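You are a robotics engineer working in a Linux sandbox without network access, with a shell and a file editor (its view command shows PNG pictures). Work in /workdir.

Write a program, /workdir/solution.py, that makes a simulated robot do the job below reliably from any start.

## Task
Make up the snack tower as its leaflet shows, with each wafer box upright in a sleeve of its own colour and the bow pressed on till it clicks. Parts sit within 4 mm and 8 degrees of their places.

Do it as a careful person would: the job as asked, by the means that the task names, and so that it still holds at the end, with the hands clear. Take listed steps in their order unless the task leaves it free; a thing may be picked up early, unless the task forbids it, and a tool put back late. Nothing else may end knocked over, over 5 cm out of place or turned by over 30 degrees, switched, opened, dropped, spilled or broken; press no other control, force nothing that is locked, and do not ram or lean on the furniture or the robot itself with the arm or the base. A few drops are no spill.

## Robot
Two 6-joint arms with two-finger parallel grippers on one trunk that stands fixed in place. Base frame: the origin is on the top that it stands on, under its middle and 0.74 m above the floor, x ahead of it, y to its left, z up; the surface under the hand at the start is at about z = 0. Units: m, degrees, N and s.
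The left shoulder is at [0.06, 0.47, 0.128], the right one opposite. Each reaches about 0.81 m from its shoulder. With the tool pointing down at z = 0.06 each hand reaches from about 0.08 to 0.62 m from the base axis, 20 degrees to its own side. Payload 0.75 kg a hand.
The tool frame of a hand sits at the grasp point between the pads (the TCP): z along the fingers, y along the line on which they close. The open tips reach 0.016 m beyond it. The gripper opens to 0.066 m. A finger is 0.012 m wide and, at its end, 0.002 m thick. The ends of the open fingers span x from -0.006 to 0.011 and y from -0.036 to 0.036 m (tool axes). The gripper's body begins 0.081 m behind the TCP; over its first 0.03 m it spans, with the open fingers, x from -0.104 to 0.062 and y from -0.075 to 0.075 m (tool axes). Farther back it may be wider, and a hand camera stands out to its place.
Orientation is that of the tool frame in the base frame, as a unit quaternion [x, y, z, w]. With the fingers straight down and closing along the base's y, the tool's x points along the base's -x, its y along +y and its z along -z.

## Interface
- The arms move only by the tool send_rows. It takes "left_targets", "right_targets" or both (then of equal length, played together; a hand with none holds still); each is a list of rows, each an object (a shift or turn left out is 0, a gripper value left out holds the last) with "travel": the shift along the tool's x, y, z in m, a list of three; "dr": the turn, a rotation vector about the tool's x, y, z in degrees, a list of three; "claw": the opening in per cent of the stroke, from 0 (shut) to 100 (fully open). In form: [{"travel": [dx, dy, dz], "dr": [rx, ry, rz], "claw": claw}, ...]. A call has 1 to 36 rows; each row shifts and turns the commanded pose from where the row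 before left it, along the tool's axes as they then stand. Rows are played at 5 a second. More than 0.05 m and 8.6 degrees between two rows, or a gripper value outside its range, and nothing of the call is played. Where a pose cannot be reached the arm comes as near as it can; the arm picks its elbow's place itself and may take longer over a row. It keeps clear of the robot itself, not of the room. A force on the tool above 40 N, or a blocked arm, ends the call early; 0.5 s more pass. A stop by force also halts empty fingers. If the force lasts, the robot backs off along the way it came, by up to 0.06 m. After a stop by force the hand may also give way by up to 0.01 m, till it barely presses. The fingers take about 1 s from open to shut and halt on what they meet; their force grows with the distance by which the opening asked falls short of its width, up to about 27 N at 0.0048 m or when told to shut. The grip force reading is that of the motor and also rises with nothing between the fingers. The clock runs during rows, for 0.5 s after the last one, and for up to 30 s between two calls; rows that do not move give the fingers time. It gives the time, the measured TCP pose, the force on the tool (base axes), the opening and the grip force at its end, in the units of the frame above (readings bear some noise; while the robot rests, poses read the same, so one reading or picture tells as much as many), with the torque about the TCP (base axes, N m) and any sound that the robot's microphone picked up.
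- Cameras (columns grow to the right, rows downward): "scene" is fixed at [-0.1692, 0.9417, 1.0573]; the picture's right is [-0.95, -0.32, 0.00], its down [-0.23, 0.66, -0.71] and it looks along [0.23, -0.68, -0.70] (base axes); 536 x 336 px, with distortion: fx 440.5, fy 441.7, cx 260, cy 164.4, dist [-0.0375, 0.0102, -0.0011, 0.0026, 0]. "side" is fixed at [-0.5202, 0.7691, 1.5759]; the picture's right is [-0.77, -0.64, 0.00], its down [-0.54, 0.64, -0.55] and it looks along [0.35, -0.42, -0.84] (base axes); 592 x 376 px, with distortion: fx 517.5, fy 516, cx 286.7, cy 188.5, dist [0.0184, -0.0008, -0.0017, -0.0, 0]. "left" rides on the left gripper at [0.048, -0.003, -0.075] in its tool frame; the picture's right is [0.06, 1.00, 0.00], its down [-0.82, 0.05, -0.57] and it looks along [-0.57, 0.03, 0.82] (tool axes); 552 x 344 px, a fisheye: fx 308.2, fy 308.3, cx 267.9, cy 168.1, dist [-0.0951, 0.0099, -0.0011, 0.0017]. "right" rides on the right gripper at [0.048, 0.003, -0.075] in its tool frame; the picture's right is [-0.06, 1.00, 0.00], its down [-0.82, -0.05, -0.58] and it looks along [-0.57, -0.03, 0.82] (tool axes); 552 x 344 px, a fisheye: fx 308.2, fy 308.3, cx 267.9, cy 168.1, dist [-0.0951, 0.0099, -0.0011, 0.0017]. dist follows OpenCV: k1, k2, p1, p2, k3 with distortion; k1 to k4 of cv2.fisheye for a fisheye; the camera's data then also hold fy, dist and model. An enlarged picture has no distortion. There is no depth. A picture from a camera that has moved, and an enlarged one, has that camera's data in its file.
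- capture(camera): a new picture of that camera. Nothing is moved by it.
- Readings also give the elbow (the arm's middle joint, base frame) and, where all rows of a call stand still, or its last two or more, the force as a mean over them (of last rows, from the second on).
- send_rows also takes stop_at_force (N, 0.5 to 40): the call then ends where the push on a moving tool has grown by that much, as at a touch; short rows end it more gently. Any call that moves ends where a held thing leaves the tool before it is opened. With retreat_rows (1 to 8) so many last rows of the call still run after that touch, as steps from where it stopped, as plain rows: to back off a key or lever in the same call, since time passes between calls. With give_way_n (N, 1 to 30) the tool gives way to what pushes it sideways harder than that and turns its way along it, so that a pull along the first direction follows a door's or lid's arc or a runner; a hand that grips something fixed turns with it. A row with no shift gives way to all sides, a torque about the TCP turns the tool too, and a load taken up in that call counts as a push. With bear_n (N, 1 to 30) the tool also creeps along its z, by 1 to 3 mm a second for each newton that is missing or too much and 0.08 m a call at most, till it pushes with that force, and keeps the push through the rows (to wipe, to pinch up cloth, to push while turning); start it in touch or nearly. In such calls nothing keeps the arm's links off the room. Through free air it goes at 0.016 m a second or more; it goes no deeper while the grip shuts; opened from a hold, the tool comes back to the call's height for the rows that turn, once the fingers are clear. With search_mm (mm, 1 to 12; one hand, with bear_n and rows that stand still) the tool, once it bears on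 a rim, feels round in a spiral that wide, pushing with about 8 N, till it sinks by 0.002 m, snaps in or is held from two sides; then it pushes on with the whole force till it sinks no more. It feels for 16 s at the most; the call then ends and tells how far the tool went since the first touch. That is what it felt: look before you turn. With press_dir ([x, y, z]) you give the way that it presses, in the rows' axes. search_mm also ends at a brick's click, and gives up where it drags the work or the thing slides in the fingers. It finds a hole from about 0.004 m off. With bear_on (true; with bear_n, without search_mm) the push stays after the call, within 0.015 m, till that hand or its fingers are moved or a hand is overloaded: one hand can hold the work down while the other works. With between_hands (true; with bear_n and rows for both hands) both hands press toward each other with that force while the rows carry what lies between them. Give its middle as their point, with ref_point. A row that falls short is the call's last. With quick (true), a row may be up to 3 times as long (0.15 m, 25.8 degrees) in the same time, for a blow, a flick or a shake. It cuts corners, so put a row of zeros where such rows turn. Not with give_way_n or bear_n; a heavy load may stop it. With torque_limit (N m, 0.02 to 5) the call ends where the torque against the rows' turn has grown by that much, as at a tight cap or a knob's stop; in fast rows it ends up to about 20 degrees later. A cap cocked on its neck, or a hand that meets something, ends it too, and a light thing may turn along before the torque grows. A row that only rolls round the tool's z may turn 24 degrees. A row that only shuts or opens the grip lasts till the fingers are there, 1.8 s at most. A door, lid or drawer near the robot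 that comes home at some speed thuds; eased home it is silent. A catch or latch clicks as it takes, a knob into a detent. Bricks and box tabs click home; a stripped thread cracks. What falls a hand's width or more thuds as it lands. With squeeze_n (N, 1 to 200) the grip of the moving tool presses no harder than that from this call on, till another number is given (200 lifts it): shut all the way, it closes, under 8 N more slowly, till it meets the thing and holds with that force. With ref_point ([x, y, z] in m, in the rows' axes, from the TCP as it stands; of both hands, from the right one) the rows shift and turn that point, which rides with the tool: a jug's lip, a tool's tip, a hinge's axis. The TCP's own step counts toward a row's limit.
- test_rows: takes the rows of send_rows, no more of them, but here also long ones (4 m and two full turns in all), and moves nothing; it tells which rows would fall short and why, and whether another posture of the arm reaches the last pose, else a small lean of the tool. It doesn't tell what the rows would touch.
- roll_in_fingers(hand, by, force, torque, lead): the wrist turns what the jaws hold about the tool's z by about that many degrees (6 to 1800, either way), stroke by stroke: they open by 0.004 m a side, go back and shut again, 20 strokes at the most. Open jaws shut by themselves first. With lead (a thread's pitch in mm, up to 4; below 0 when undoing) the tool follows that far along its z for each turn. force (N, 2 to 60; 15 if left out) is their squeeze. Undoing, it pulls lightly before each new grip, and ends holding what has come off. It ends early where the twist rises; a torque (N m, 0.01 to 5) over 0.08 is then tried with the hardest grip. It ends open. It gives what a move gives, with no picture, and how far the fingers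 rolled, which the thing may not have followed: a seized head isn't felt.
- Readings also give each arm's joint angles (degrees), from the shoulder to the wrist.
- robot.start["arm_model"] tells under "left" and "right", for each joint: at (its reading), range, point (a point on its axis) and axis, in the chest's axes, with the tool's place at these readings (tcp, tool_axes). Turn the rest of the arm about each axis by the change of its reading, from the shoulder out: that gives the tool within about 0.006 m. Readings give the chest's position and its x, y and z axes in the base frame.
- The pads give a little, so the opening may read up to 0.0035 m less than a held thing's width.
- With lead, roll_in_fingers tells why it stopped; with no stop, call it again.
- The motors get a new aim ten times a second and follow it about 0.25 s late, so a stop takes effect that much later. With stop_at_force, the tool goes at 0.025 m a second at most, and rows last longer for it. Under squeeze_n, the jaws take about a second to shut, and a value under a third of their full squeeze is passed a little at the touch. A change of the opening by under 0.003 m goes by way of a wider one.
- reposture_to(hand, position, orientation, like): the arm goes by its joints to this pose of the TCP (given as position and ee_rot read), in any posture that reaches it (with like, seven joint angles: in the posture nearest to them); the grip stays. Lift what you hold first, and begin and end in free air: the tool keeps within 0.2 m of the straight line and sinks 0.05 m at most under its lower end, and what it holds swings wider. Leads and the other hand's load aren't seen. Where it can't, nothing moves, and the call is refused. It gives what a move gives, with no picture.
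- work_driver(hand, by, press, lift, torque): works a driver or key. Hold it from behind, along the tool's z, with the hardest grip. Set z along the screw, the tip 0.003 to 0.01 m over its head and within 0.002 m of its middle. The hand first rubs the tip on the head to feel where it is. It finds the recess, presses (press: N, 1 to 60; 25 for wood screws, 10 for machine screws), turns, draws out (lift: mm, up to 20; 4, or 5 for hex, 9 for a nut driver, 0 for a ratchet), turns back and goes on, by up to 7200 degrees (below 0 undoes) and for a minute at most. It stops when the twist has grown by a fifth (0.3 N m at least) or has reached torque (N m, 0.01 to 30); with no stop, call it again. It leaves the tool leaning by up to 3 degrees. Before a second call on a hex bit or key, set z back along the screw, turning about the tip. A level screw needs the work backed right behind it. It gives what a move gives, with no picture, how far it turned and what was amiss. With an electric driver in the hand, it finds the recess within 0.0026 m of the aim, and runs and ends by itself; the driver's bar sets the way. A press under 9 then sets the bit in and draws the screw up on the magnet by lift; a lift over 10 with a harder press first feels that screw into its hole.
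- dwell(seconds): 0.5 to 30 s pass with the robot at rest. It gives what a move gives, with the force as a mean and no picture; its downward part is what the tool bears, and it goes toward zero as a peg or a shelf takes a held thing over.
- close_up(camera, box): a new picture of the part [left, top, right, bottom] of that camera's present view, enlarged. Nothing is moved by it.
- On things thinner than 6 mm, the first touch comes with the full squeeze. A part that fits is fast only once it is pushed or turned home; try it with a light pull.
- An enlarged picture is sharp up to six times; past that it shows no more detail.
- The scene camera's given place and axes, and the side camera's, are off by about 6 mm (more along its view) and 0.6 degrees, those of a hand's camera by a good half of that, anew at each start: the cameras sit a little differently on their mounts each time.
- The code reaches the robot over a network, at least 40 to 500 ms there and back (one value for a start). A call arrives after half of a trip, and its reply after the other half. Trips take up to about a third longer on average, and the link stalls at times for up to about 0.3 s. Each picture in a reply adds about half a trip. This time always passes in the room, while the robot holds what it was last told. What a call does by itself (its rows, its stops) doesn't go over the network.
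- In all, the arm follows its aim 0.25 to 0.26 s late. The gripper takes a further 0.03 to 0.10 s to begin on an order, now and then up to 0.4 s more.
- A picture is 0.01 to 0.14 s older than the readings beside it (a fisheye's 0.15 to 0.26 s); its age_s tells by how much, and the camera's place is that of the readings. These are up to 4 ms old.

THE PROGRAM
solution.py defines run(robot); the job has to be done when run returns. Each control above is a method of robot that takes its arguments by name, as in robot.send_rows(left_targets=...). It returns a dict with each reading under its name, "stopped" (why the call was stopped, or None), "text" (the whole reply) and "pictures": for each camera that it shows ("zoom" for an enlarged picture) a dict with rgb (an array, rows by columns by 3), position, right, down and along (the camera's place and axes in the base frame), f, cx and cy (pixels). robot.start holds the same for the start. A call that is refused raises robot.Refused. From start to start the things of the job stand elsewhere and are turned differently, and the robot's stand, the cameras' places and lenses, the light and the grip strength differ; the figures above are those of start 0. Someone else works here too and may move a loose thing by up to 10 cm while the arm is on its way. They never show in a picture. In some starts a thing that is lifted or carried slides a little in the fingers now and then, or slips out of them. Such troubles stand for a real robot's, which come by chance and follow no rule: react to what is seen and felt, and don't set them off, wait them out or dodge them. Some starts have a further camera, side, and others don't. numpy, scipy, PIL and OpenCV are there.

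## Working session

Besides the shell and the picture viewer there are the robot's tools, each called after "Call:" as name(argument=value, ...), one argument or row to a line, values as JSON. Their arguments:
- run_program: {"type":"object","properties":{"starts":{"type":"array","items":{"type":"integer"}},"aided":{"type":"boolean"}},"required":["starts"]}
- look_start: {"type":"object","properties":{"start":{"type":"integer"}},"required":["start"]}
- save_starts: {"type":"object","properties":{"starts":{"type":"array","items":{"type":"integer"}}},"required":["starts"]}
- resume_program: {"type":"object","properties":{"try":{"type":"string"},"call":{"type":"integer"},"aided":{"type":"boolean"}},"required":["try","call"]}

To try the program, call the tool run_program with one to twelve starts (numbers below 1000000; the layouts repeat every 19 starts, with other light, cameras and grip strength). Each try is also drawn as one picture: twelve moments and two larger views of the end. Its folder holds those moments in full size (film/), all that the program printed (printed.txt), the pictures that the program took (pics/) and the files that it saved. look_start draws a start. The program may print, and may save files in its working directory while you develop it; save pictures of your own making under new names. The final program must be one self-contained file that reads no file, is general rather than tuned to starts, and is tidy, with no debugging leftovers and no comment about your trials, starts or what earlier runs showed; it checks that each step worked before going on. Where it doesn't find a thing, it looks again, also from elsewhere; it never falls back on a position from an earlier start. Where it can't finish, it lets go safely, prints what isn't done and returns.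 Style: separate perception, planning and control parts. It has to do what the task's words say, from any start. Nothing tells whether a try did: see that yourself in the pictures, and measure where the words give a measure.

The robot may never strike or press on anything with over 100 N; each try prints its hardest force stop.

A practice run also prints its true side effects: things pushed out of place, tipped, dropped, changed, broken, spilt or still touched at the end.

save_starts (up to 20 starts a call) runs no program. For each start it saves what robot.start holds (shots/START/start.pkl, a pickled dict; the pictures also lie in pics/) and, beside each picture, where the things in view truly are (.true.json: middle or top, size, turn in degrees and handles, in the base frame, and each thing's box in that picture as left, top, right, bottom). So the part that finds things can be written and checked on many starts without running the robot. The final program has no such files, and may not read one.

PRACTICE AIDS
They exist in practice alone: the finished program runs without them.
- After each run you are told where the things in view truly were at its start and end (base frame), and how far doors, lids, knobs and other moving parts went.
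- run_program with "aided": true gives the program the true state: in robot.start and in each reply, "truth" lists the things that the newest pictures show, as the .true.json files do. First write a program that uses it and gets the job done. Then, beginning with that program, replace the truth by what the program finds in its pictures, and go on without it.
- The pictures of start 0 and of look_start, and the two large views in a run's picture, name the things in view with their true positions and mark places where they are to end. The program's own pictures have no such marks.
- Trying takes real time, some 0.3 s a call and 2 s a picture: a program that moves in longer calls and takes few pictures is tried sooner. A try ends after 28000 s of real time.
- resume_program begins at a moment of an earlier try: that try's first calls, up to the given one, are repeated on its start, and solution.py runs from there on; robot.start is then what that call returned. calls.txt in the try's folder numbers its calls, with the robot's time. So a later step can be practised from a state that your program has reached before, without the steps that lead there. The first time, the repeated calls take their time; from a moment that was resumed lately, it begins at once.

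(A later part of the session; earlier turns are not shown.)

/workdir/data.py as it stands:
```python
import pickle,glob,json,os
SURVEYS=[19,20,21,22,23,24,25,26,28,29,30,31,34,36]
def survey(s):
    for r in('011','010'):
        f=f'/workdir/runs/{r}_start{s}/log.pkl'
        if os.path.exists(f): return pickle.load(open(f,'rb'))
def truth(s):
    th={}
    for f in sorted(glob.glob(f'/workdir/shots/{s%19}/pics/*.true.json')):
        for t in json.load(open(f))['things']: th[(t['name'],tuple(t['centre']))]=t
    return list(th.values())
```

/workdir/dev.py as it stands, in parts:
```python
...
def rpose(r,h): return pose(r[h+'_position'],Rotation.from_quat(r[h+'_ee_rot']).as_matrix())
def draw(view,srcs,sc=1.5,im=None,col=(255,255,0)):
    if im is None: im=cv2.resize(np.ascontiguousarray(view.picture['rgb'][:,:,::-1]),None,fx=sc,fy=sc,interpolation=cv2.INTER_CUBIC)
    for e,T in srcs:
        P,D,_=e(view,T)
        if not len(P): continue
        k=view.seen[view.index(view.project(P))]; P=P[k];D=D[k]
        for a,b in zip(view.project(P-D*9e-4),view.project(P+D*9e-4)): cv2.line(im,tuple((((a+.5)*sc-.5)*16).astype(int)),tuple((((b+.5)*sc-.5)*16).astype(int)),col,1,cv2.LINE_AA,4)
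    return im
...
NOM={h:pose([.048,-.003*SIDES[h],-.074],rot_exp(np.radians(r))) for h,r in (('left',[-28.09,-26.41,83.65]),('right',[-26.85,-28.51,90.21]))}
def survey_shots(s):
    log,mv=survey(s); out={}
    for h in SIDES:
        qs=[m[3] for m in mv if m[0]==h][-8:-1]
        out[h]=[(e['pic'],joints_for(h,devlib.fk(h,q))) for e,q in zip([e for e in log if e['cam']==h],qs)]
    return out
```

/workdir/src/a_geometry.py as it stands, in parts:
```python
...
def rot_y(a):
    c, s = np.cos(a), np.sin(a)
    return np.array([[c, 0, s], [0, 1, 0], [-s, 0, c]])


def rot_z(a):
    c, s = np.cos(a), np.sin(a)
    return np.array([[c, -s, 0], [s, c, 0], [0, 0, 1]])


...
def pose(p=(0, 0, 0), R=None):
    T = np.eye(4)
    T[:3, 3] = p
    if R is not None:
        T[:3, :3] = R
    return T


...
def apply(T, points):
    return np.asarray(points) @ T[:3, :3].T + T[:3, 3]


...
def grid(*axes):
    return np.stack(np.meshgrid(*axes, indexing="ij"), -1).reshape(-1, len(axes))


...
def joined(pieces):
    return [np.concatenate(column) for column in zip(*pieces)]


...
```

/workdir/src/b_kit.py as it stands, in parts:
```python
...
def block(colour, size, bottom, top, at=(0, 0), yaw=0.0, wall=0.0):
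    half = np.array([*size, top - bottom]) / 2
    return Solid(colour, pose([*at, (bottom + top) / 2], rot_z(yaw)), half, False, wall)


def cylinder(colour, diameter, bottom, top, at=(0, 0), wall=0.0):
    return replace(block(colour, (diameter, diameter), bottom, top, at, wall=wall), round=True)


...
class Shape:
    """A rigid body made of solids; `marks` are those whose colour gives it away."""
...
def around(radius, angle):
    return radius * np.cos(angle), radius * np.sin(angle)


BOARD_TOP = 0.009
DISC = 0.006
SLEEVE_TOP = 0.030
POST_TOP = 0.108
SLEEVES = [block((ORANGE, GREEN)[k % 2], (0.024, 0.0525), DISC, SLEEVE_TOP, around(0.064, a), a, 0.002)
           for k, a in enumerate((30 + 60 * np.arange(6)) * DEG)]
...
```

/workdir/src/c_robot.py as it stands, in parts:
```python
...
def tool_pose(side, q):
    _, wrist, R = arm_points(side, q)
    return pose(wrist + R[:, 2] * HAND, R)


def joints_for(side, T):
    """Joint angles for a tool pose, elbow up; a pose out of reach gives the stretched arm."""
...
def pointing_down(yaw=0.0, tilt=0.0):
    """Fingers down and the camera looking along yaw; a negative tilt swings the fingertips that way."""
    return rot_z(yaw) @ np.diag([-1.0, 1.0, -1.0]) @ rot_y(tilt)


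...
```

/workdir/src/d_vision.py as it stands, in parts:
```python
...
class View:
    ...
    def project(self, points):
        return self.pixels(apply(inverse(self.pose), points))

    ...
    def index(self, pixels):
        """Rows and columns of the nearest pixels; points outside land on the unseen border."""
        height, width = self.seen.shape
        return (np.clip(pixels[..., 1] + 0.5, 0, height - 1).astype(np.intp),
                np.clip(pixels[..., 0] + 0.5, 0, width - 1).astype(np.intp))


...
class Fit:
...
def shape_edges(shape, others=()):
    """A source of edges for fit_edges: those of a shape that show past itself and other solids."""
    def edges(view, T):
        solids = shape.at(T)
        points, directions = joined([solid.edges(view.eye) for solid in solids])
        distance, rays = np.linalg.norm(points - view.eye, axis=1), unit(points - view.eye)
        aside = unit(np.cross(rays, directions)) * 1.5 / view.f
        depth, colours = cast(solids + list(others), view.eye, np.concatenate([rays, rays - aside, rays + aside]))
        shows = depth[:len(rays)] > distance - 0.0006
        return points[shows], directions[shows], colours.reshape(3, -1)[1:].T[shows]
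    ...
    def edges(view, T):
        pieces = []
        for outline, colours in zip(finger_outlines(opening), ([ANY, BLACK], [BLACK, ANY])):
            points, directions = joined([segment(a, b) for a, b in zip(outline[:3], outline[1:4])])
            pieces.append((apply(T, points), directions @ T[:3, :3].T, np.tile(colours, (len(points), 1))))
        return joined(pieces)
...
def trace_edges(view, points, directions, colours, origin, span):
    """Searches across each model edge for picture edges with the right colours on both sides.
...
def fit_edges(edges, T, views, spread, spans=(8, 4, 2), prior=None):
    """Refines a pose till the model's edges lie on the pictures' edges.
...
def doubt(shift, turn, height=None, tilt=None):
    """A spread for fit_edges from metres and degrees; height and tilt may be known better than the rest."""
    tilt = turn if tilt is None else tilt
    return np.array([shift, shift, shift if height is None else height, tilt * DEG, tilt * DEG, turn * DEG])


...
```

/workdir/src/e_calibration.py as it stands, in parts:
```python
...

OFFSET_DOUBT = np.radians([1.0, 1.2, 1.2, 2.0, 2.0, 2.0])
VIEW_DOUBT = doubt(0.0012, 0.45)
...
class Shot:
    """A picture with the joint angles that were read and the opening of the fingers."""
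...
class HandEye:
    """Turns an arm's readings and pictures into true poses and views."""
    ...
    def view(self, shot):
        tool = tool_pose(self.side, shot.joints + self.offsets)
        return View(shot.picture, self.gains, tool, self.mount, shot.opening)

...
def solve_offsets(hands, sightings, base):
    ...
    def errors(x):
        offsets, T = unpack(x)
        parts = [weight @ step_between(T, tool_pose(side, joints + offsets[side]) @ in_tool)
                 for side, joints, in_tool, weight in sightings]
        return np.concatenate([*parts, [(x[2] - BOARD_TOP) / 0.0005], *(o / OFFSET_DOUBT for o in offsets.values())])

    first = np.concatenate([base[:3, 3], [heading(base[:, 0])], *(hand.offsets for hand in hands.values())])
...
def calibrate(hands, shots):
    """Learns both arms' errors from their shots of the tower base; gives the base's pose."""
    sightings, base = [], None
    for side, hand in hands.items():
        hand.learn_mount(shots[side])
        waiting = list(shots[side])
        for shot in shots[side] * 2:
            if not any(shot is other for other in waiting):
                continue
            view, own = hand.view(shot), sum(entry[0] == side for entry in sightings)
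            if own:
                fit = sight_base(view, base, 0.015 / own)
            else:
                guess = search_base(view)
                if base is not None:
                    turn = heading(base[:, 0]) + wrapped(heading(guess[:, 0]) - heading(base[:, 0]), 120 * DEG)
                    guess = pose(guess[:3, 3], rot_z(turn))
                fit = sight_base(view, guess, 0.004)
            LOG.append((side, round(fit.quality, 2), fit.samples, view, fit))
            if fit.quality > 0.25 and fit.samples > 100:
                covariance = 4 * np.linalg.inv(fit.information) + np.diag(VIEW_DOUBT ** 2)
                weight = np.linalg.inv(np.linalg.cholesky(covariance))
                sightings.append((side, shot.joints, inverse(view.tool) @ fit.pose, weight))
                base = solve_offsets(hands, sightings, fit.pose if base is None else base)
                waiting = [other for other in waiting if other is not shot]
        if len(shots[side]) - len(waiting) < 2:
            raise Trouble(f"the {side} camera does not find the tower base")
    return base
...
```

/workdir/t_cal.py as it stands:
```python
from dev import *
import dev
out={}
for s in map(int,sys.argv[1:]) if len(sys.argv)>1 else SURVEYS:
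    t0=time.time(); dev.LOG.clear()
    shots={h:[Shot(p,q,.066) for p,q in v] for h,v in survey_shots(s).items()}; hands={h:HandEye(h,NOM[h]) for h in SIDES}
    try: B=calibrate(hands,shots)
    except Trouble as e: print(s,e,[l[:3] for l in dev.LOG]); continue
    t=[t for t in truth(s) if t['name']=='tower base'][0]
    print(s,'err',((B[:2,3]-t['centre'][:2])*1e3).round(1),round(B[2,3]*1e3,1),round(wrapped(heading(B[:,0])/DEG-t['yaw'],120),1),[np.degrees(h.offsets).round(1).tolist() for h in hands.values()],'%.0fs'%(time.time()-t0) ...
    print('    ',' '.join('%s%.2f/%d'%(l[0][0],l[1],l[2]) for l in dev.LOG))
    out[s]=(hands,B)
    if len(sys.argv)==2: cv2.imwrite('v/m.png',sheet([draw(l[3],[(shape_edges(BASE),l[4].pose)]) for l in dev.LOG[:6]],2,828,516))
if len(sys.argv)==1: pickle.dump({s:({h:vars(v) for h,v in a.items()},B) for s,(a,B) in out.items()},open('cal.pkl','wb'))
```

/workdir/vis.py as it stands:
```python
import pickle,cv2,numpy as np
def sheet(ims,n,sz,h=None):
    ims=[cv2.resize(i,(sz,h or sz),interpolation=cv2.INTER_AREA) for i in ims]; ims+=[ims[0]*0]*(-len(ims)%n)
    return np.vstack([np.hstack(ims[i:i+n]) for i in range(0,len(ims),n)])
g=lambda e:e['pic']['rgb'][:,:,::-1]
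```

```bash
cd /workdir; export OMP_NUM_THREADS=1 OPENBLAS_NUM_THREADS=1; cat >> dev.py <<'EOF'
def refine_dims(build,g,items,names,rounds=5,span=3,fixed=()):
    """items: [view,pose]; build(g)->Shape"""
    g=np.array(g,float)
    for it in range(rounds):
        S=build(g); n=len(g); A=np.diag([1e12 if k in fixed else 1/.003**2 for k in names]); b=np.zeros(n); Q=[]
        Sd=[build(g+1e-7*v) for v in np.eye(n)]
        for item in items:
            v=item[0]; f=fit_edges(shape_edges(S),item[1],[v],doubt(.01,3),(span*2,span)); item[1]=T=f.pose; Q.append(f.quality)
            allp=lambda S:joined([s.edges(v.eye) for s in S.at(T)])[0]
            P0=allp(S); P,D,C=shape_edges(S)(v,T); idx=np.array([np.abs(P0-p).sum(1).argmin() for p in P]); sh=v.seen[v.index(v.project(P))]
            off,st,jac,_=trace_edges(v,P,D,C,T[:3,3],span); vt=st*np.exp(-.5*(off/(span/2))**2); k=vt.argmax(1); r=off[np.arange(len(k)),k]; w=vt.max(1)
            cols=[]
            for s in Sd:
                P1=allp(s); cols.append((((P1-P0)/1e-7)[idx][sh]*jac[:,:3]).sum(1) if len(P1)==len(P0) else 0*r)
            J=np.c_[np.array(cols).T,jac]; H=J.T@(J*w[:,None]); gg=J.T@(w*r); H[n:,n:]+=np.diag(1/doubt(.01,3)**2); K=H[:n,n:]@np.linalg.inv(H[n:,n:]); A+=H[:n,:n]-K@H[n:,:n]; b+=gg[:n]-K@gg[n:]
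        g=g+np.linalg.solve(A,b); print(' '.join('%s %.2f'%(k,x*1e3) for k,x in zip(names,g)),'q %.3f'%np.mean(Q))
    return g
EOF
cat > t_dims.py <<'EOF'
from dev import *
import dev
items=[];full=[]
for s in(0,8,14):
    L=pickle.load(open(f'runs/005_start{s}/log.pkl','rb'))
    mk=lambda z:{h:[Shot(e['pic'],joints_for(h,rpose(e['read'],h)),.066) for e in L if e['cam']==h and (e['tag']=='tower')==z] for h in SIDES}
    hands={h:HandEye(h,NOM[h]) for h in SIDES}; B=calibrate(hands,mk(False))
    for z,dst in((True,items),(False,full)):
      for h in SIDES:
        for sh in mk(z)[h][::2]:
            v=hands[h].view(sh); dst.append([v,fit_edges(shape_edges(BASE),B,[v],doubt(.01,3),(16,10,6,3)).pose])
names='D disc R t w top wall pd pt'.split()
def build(g):
    D,disc,R,t,w,top,wall,pd,pt=g
    return Shape('',[cylinder(GOLD,D,0,disc),cylinder(PINK,pd,disc,pt)]+[block((ORANGE,GREEN)[k%2],(t,w),disc,top,around(R,a),a,wall) for k,a in enumerate((30+60*np.arange(6))*DEG)])
g0=[.196,.006,.064,.0241,.0525,.030,.002,.0541,.1081]
g=refine_dims(build,g0,items,names,fixed=('D',),span=4)
refine_dims(build,g,full,names,fixed=('D',),span=2,rounds=3)
cv2.imwrite('v/m.png',np.hstack([draw(items[i][0],[(shape_edges(build(g)),items[i][1])],2)[100:1000,150:1000] for i in (1,13)]))
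EOF
python3 t_dims.py
```

```text
D 196.00 disc 6.00 R 64.42 t 23.71 w 52.05 top 31.62 wall 2.11 pd 54.09 pt 108.06 q 0.616
D 196.00 disc 6.01 R 64.45 t 23.62 w 51.96 top 31.94 wall 2.26 pd 54.05 pt 108.21 q 0.772
D 196.00 disc 6.38 R 64.45 t 23.61 w 51.96 top 32.27 wall 2.40 pd 54.04 pt 108.61 q 0.784
D 196.00 disc 7.10 R 64.44 t 23.61 w 51.96 top 32.90 wall 2.55 pd 54.02 pt 109.43 q 0.785
D 196.00 disc 7.95 R 64.42 t 23.64 w 51.95 top 33.58 wall 2.74 pd 53.99 pt 110.43 q 0.784
D 196.00 disc 7.24 R 64.27 t 23.41 w 51.58 top 32.50 wall 2.64 pd 53.83 pt 109.91 q 0.656
D 196.00 disc 7.04 R 64.25 t 23.39 w 51.52 top 32.18 wall 2.65 pd 53.81 pt 109.74 q 0.664
D 196.00 disc 6.92 R 64.25 t 23.39 w 51.49 top 32.03 wall 2.65 pd 53.81 pt 109.62 q 0.664
```

View /workdir/v/m.png

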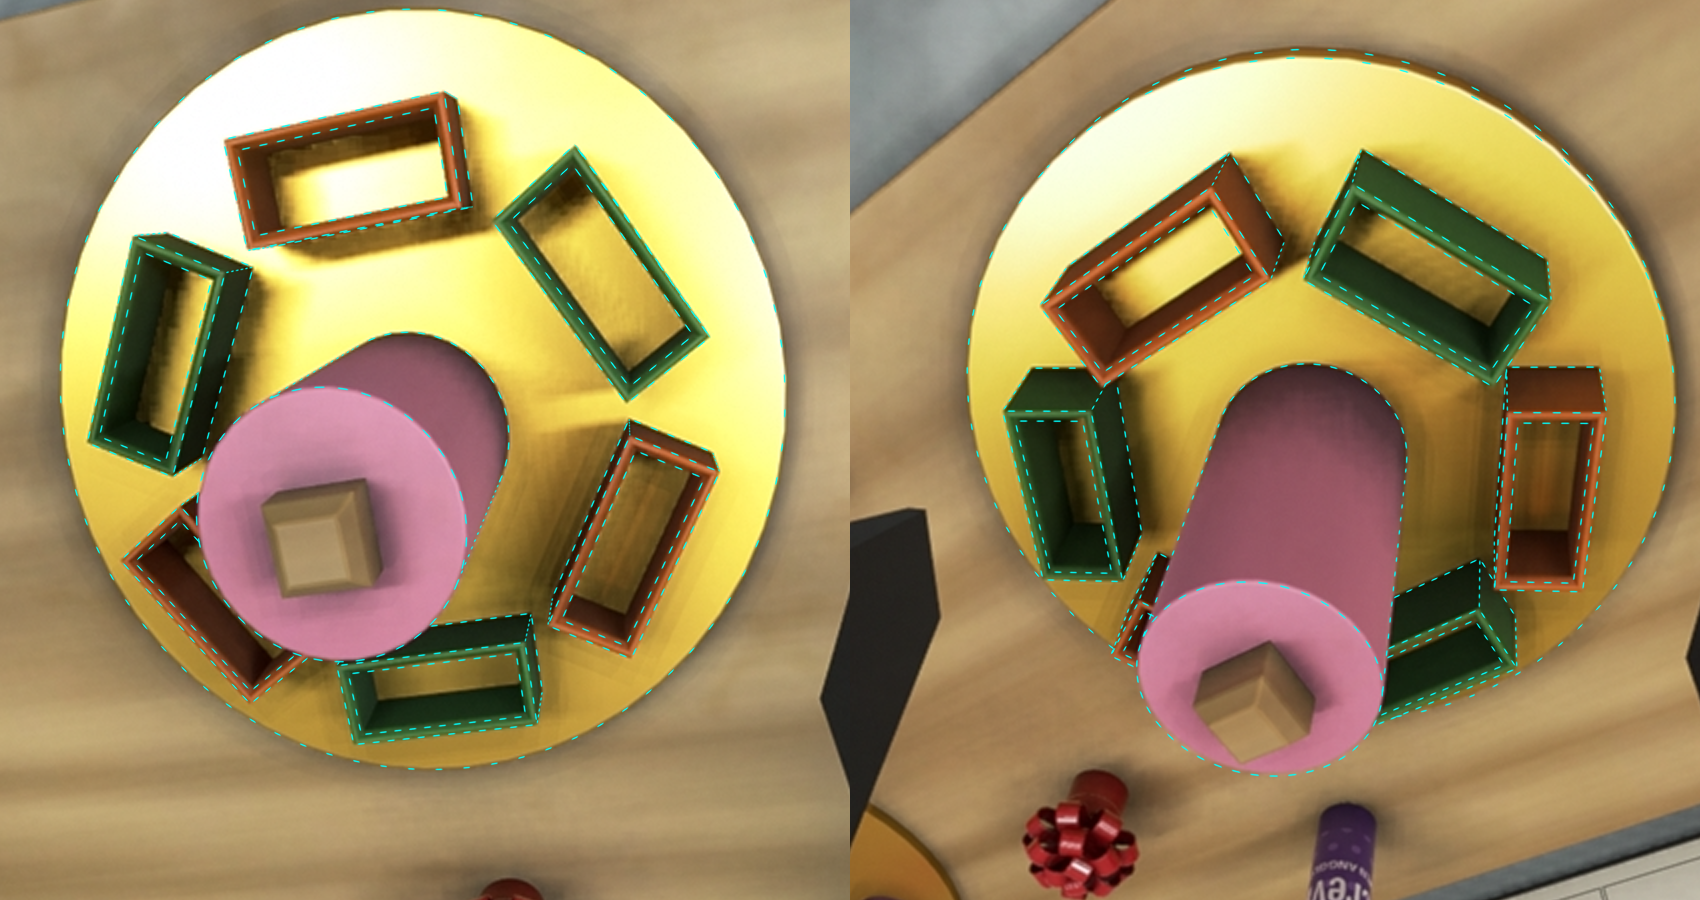

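```bash
cd /workdir; export OMP_NUM_THREADS=1 OPENBLAS_NUM_THREADS=1
python3 - <<'EOF'
s=open('src/b_kit.py').read()
s=s.replace("SLEEVE_TOP = 0.030\nPOST_TOP = 0.108","SLEEVE_TOP = DISC + 0.0257\nPOST_TOP = DISC + 0.1023").replace("(0.024, 0.0525), DISC, SLEEVE_TOP, around(0.064, a), a, 0.002)","(0.0235, 0.0518), DISC, SLEEVE_TOP, around(0.0644, a), a, 0.0027)")
open('src/b_kit.py','w').write(s)
s=open('src/e_calibration.py').read()
s=s.replace("np.radians([1.0, 1.2, 1.2, 2.0, 2.0, 2.0])","np.radians([1.5, 1.0, 1.0, 3.5, 2.0, 2.5])\nSHIFT_DOUBT = 0.005")
s=s.replace("""        return np.concatenate([*parts, [(x[2] - BOARD_TOP) / 0.0005], *(o / OFFSET_DOUBT for o in offsets.values())])
""","""        for side, offset in offsets.items():
            usual = joints_for(side, pose([0.28, 0.2 * SIDES[side], 0.1], pointing_down()))
            shift = (tool_pose(side, usual + offset) - tool_pose(side, usual))[:3, 3]
            parts += [offset / OFFSET_DOUBT, shift / SHIFT_DOUBT]
        return np.concatenate([*parts, [(x[2] - BOARD_TOP) / 0.0005]])
""").replace("fit.quality > 0.25 and fit.samples > 100","fit.quality > 0.42 and fit.samples > 300")
open('src/e_calibration.py','w').write(s)
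EOF
python3 t_cal.py | grep -v '^ '
cat >> dev.py <<'EOF'
def survey_views(s):
    cal=pickle.load(open('/workdir/cal.pkl','rb')); hands={h:HandEye(h,NOM[h]) for h in SIDES}
    for h in SIDES: vars(hands[h]).update(cal[s][0][h])
    return [hands[h].view(Shot(p,q,.066)) for h,v in survey_shots(s).items() for p,q in v],cal[s][1]
def mosaic(views,T,xs,ys):
    P=apply(T,grid(xs,ys,[0])); ims=[]
    for v in views:
        u=v.project(P).astype(np.float32); im=cv2.remap(v.picture['rgb'].astype(np.float32),u[:,0].reshape(len(xs),-1),u[:,1].reshape(len(xs),-1),cv2.INTER_LINEAR)
        im[~v.seen[v.index(u)].reshape(len(xs),-1)]=np.nan; ims.append(im)
    return np.nan_to_num(np.nanmedian(ims,0)).astype(np.uint8)[:,:,::-1].copy()
EOF
python3 -W ignore - <<'EOF'
from dev import *
ims=[]
for s in(19,26,28):
    V,B=survey_views(s); t=[t for t in truth(s) if t['name']=='tower kit board'][0]
    ims.append(mosaic(V,pose([*t['centre'][:2],.021]),np.arange(160,-160,-1)*1e-3,np.arange(340,-340,-1)*1e-3))
    t=[t for t in truth(s) if t['name']=='tower leaflet'][0]
    ims.append(mosaic(V,pose([*t['centre'][:2],0],rot_z((t['yaw']+90)*DEG))@pose([-.0965,0,0],rot_y(-62*DEG)),np.arange(310,-10,-1)*1e-3,np.arange(340,-340,-1)*1e-3))
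cv2.imwrite('v/m.png',sheet(ims,2,680,320))
EOF
```

```text
19 err [2.  0.9] 9.0 0.4 [[0.2, 0.1, -0.1, 0.5, -0.1, 0.3], [-0.4, -0.2, 0.1, 1.4, -1.1, -0.8]] 11s
20 err [ 1.2 -1.1] 9.0 -0.5 [[-1.3, 0.4, 0.1, 1.7, -2.1, 1.5], [-0.6, 0.3, -0.4, -0.1, 1.3, -1.7]] 13s
21 err [4.8 3.7] 9.0 -0.4 [[-1.5, 0.6, -0.3, 4.3, -1.3, -1.8], [-0.3, 0.1, -0.1, 1.7, -1.4, 3.2]] 11s
22 err [-2.8 -2.8] 9.0 0.0 [[-1.6, 0.8, -0.5, 3.1, -0.0, -3.0], [2.3, 0.7, -0.0, -6.1, 0.1, -1.4]] 14s
23 err [ 1.6 -0.9] 9.0 0.9 [[-0.7, 0.5, -0.3, 2.0, -0.3, -3.1], [1.8, 0.4, -0.1, -3.9, -1.6, -1.0]] 13s
24 err [ 6.2 -0.4] 9.0 0.5 [[1.1, -0.2, -0.1, -2.2, -1.1, -0.6], [0.4, -0.0, 0.4, -0.6, -2.5, -0.2]] 12s
25 err [5.5 2.3] 9.0 -0.1 [[-1.6, 0.3, 0.0, 4.5, -1.8, -0.8], [-1.5, -0.5, 0.0, 4.6, -1.6, 0.7]] 12s
26 err [-0.6 -1.6] 9.0 0.5 [[0.7, 0.3, -0.6, -1.0, 1.9, 1.4], [0.5, -0.1, -0.0, -1.4, -0.3, -0.9]] 12s
28 err [-4.   1.4] 9.0 0.1 [[-0.9, 0.3, -0.4, 3.4, 1.7, -1.2], [1.5, 0.2, -0.3, -3.1, -0.5, -5.2]] 10s
29 err [2.6 2.6] 9.0 0.5 [[-0.1, 0.2, -0.2, 1.6, 0.3, 0.1], [0.5, -0.3, 0.1, -0.1, -2.6, 2.6]] 10s
30 err [-0.2 -0.4] 9.0 0.3 [[-0.3, 0.6, -0.6, 2.0, 1.1, 0.4], [2.2, 0.2, 0.2, -4.5, -1.7, -0.4]] 13s
31 err [-0.   3.8] 9.0 0.9 [[0.7, -0.2, 0.0, 0.4, 1.8, -1.3], [-0.3, -0.3, 0.0, 3.4, -1.7, 2.3]] 11s
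34 err [-7.7  4.3] 9.0 0.3 [[-1.3, 0.4, -0.4, 4.4, 2.7, -0.3], [-0.0, 0.3, -0.4, 0.6, 1.5, 0.5]] 12s
36 err [-1.7  1.4] 9.0 -0.3 [[-1.6, 0.2, -0.0, 3.9, -0.6, -3.8], [-0.9, 0.2, -0.1, 1.7, 1.5, 0.6]] 12s
```

View /workdir/v/m.png

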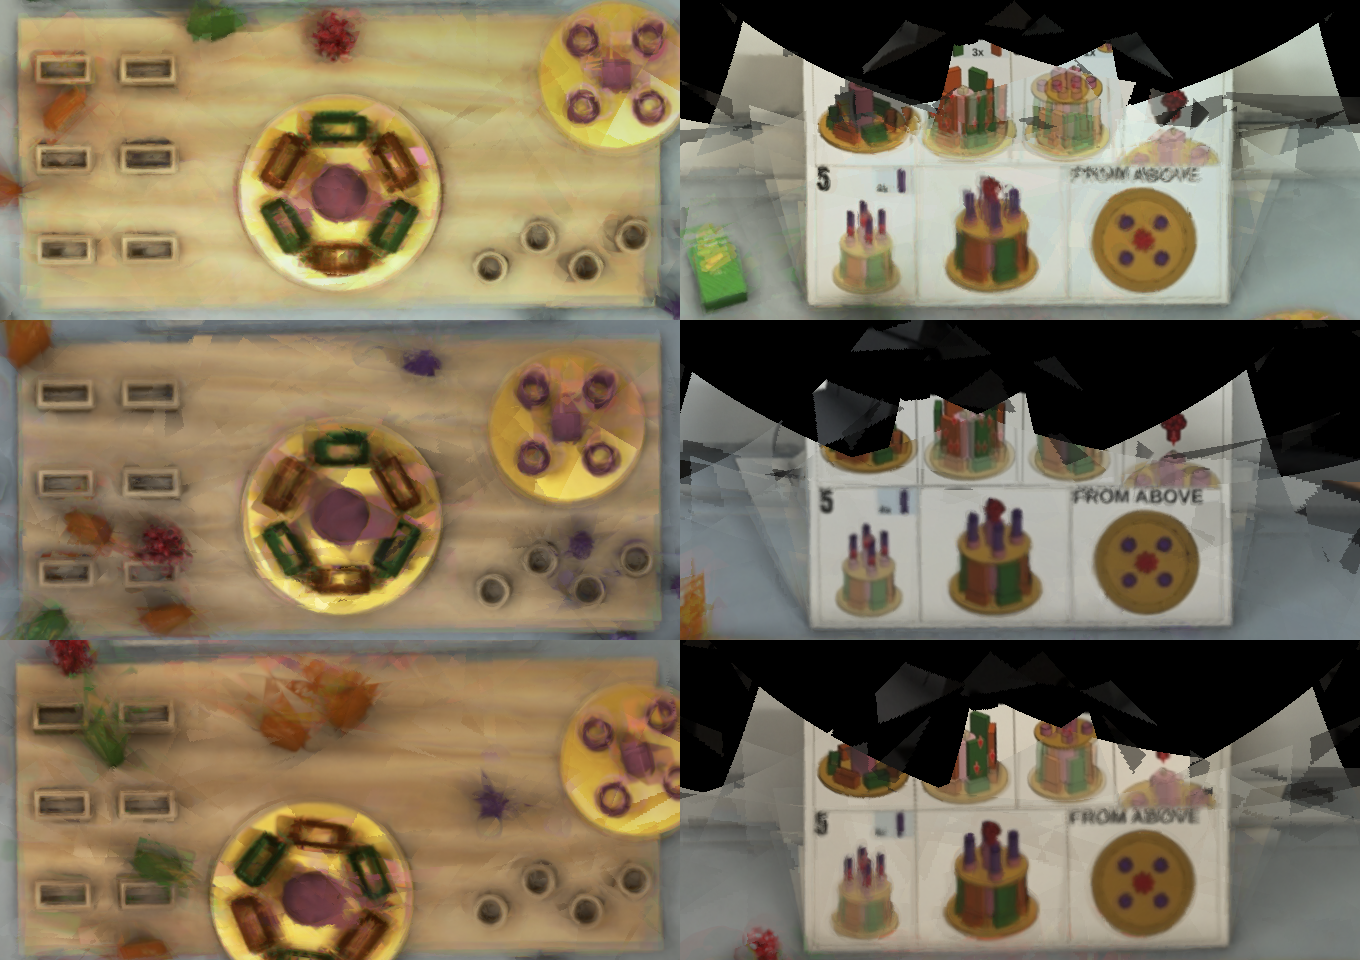

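```bash
cd /workdir; export OMP_NUM_THREADS=1 OPENBLAS_NUM_THREADS=1
python3 -W ignore - <<'EOF'
from dev import *
ims=[]
for s in(7,17):
    L=pickle.load(open(f'runs/007_start{s}/log.pkl','rb'))
    for e in L:
        t=e.get('thing'); n=t['name'] if isinstance(t,dict) else t
        if n and ('tier' in n or 'bow' in n) and e['tag']!='full': print(s,e['cam'],e['tag'],n,e['pic']['f'],e['pic']['rgb'].shape); ims.append(e['pic']['rgb'][:,:,::-1])
cv2.imwrite('v/m.png',sheet(ims[:12],4,414))
EOF
```

```text
7 right upper tier upper tier 423.8 (552, 552, 3)
7 right upper tier upper tier 472.0 (552, 552, 3)
7 right upper tier upper tier 557.2 (552, 552, 3)
7 right upper tier upper tier 585.3 (552, 552, 3)
7 left ribbon bow ribbon bow 1699.1 (552, 552, 3)
7 left ribbon bow ribbon bow 1614.8 (552, 552, 3)
7 left ribbon bow ribbon bow 1383.1 (552, 552, 3)
7 left ribbon bow ribbon bow 1376.8 (552, 552, 3)
17 right upper tier upper tier 455.1 (552, 552, 3)
17 right upper tier upper tier 435.1 (552, 552, 3)
17 right upper tier upper tier 496.3 (552, 552, 3)
17 right upper tier upper tier 491.9 (552, 552, 3)
17 right ribbon bow ribbon bow 1677.8 (552, 552, 3)
17 right ribbon bow ribbon bow 1684.8 (552, 552, 3)
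17 right ribbon bow ribbon bow 1792.6 (552, 552, 3)
17 right ribbon bow ribbon bow 1410.6 (552, 552, 3)
```

View /workdir/v/m.png

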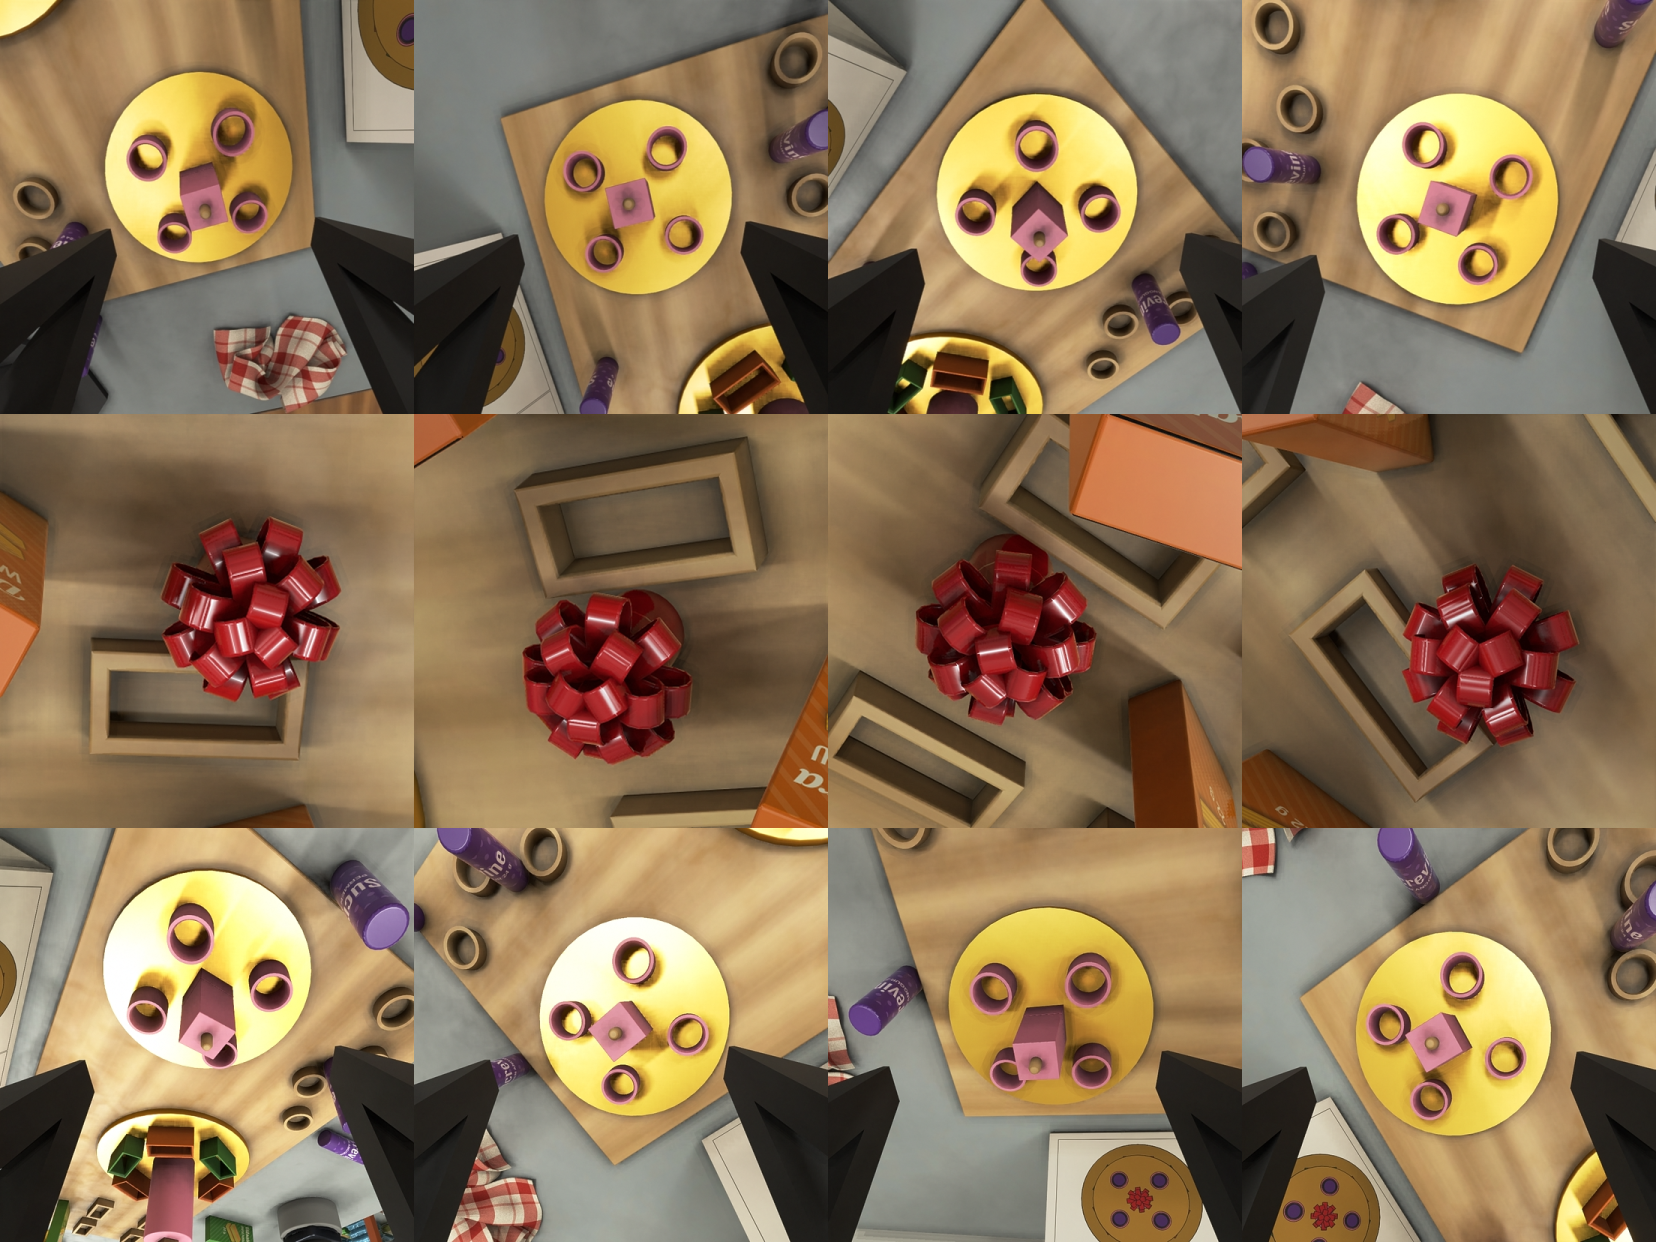

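```bash
cd /workdir && ls && wc -l src/*.py *.py
```

```text
cal.pkl
calib_tower.py
cols.py
data.py
dev.py
devlib.py
dump.py
eng.py
errm.py
fingerfit.py
pics
runs
shots
sight.pkl
solution.py
src
start0
t_cal.py
t_cal2.py
t_cal3.py
t_dims.py
tower_fits.pkl
v
vis.py
  112 src/a_geometry.py
  143 src/b_kit.py
   57 src/c_robot.py
  251 src/d_vision.py
  110 src/e_calibration.py
   70 calib_tower.py
    2 cols.py
   11 data.py
   50 dev.py
   70 devlib.py
   10 dump.py
   41 eng.py
   18 errm.py
   38 fingerfit.py
   91 solution.py
   14 t_cal.py
   22 t_cal2.py
   10 t_cal3.py
   19 t_dims.py
    5 vis.py
 1144 total
```

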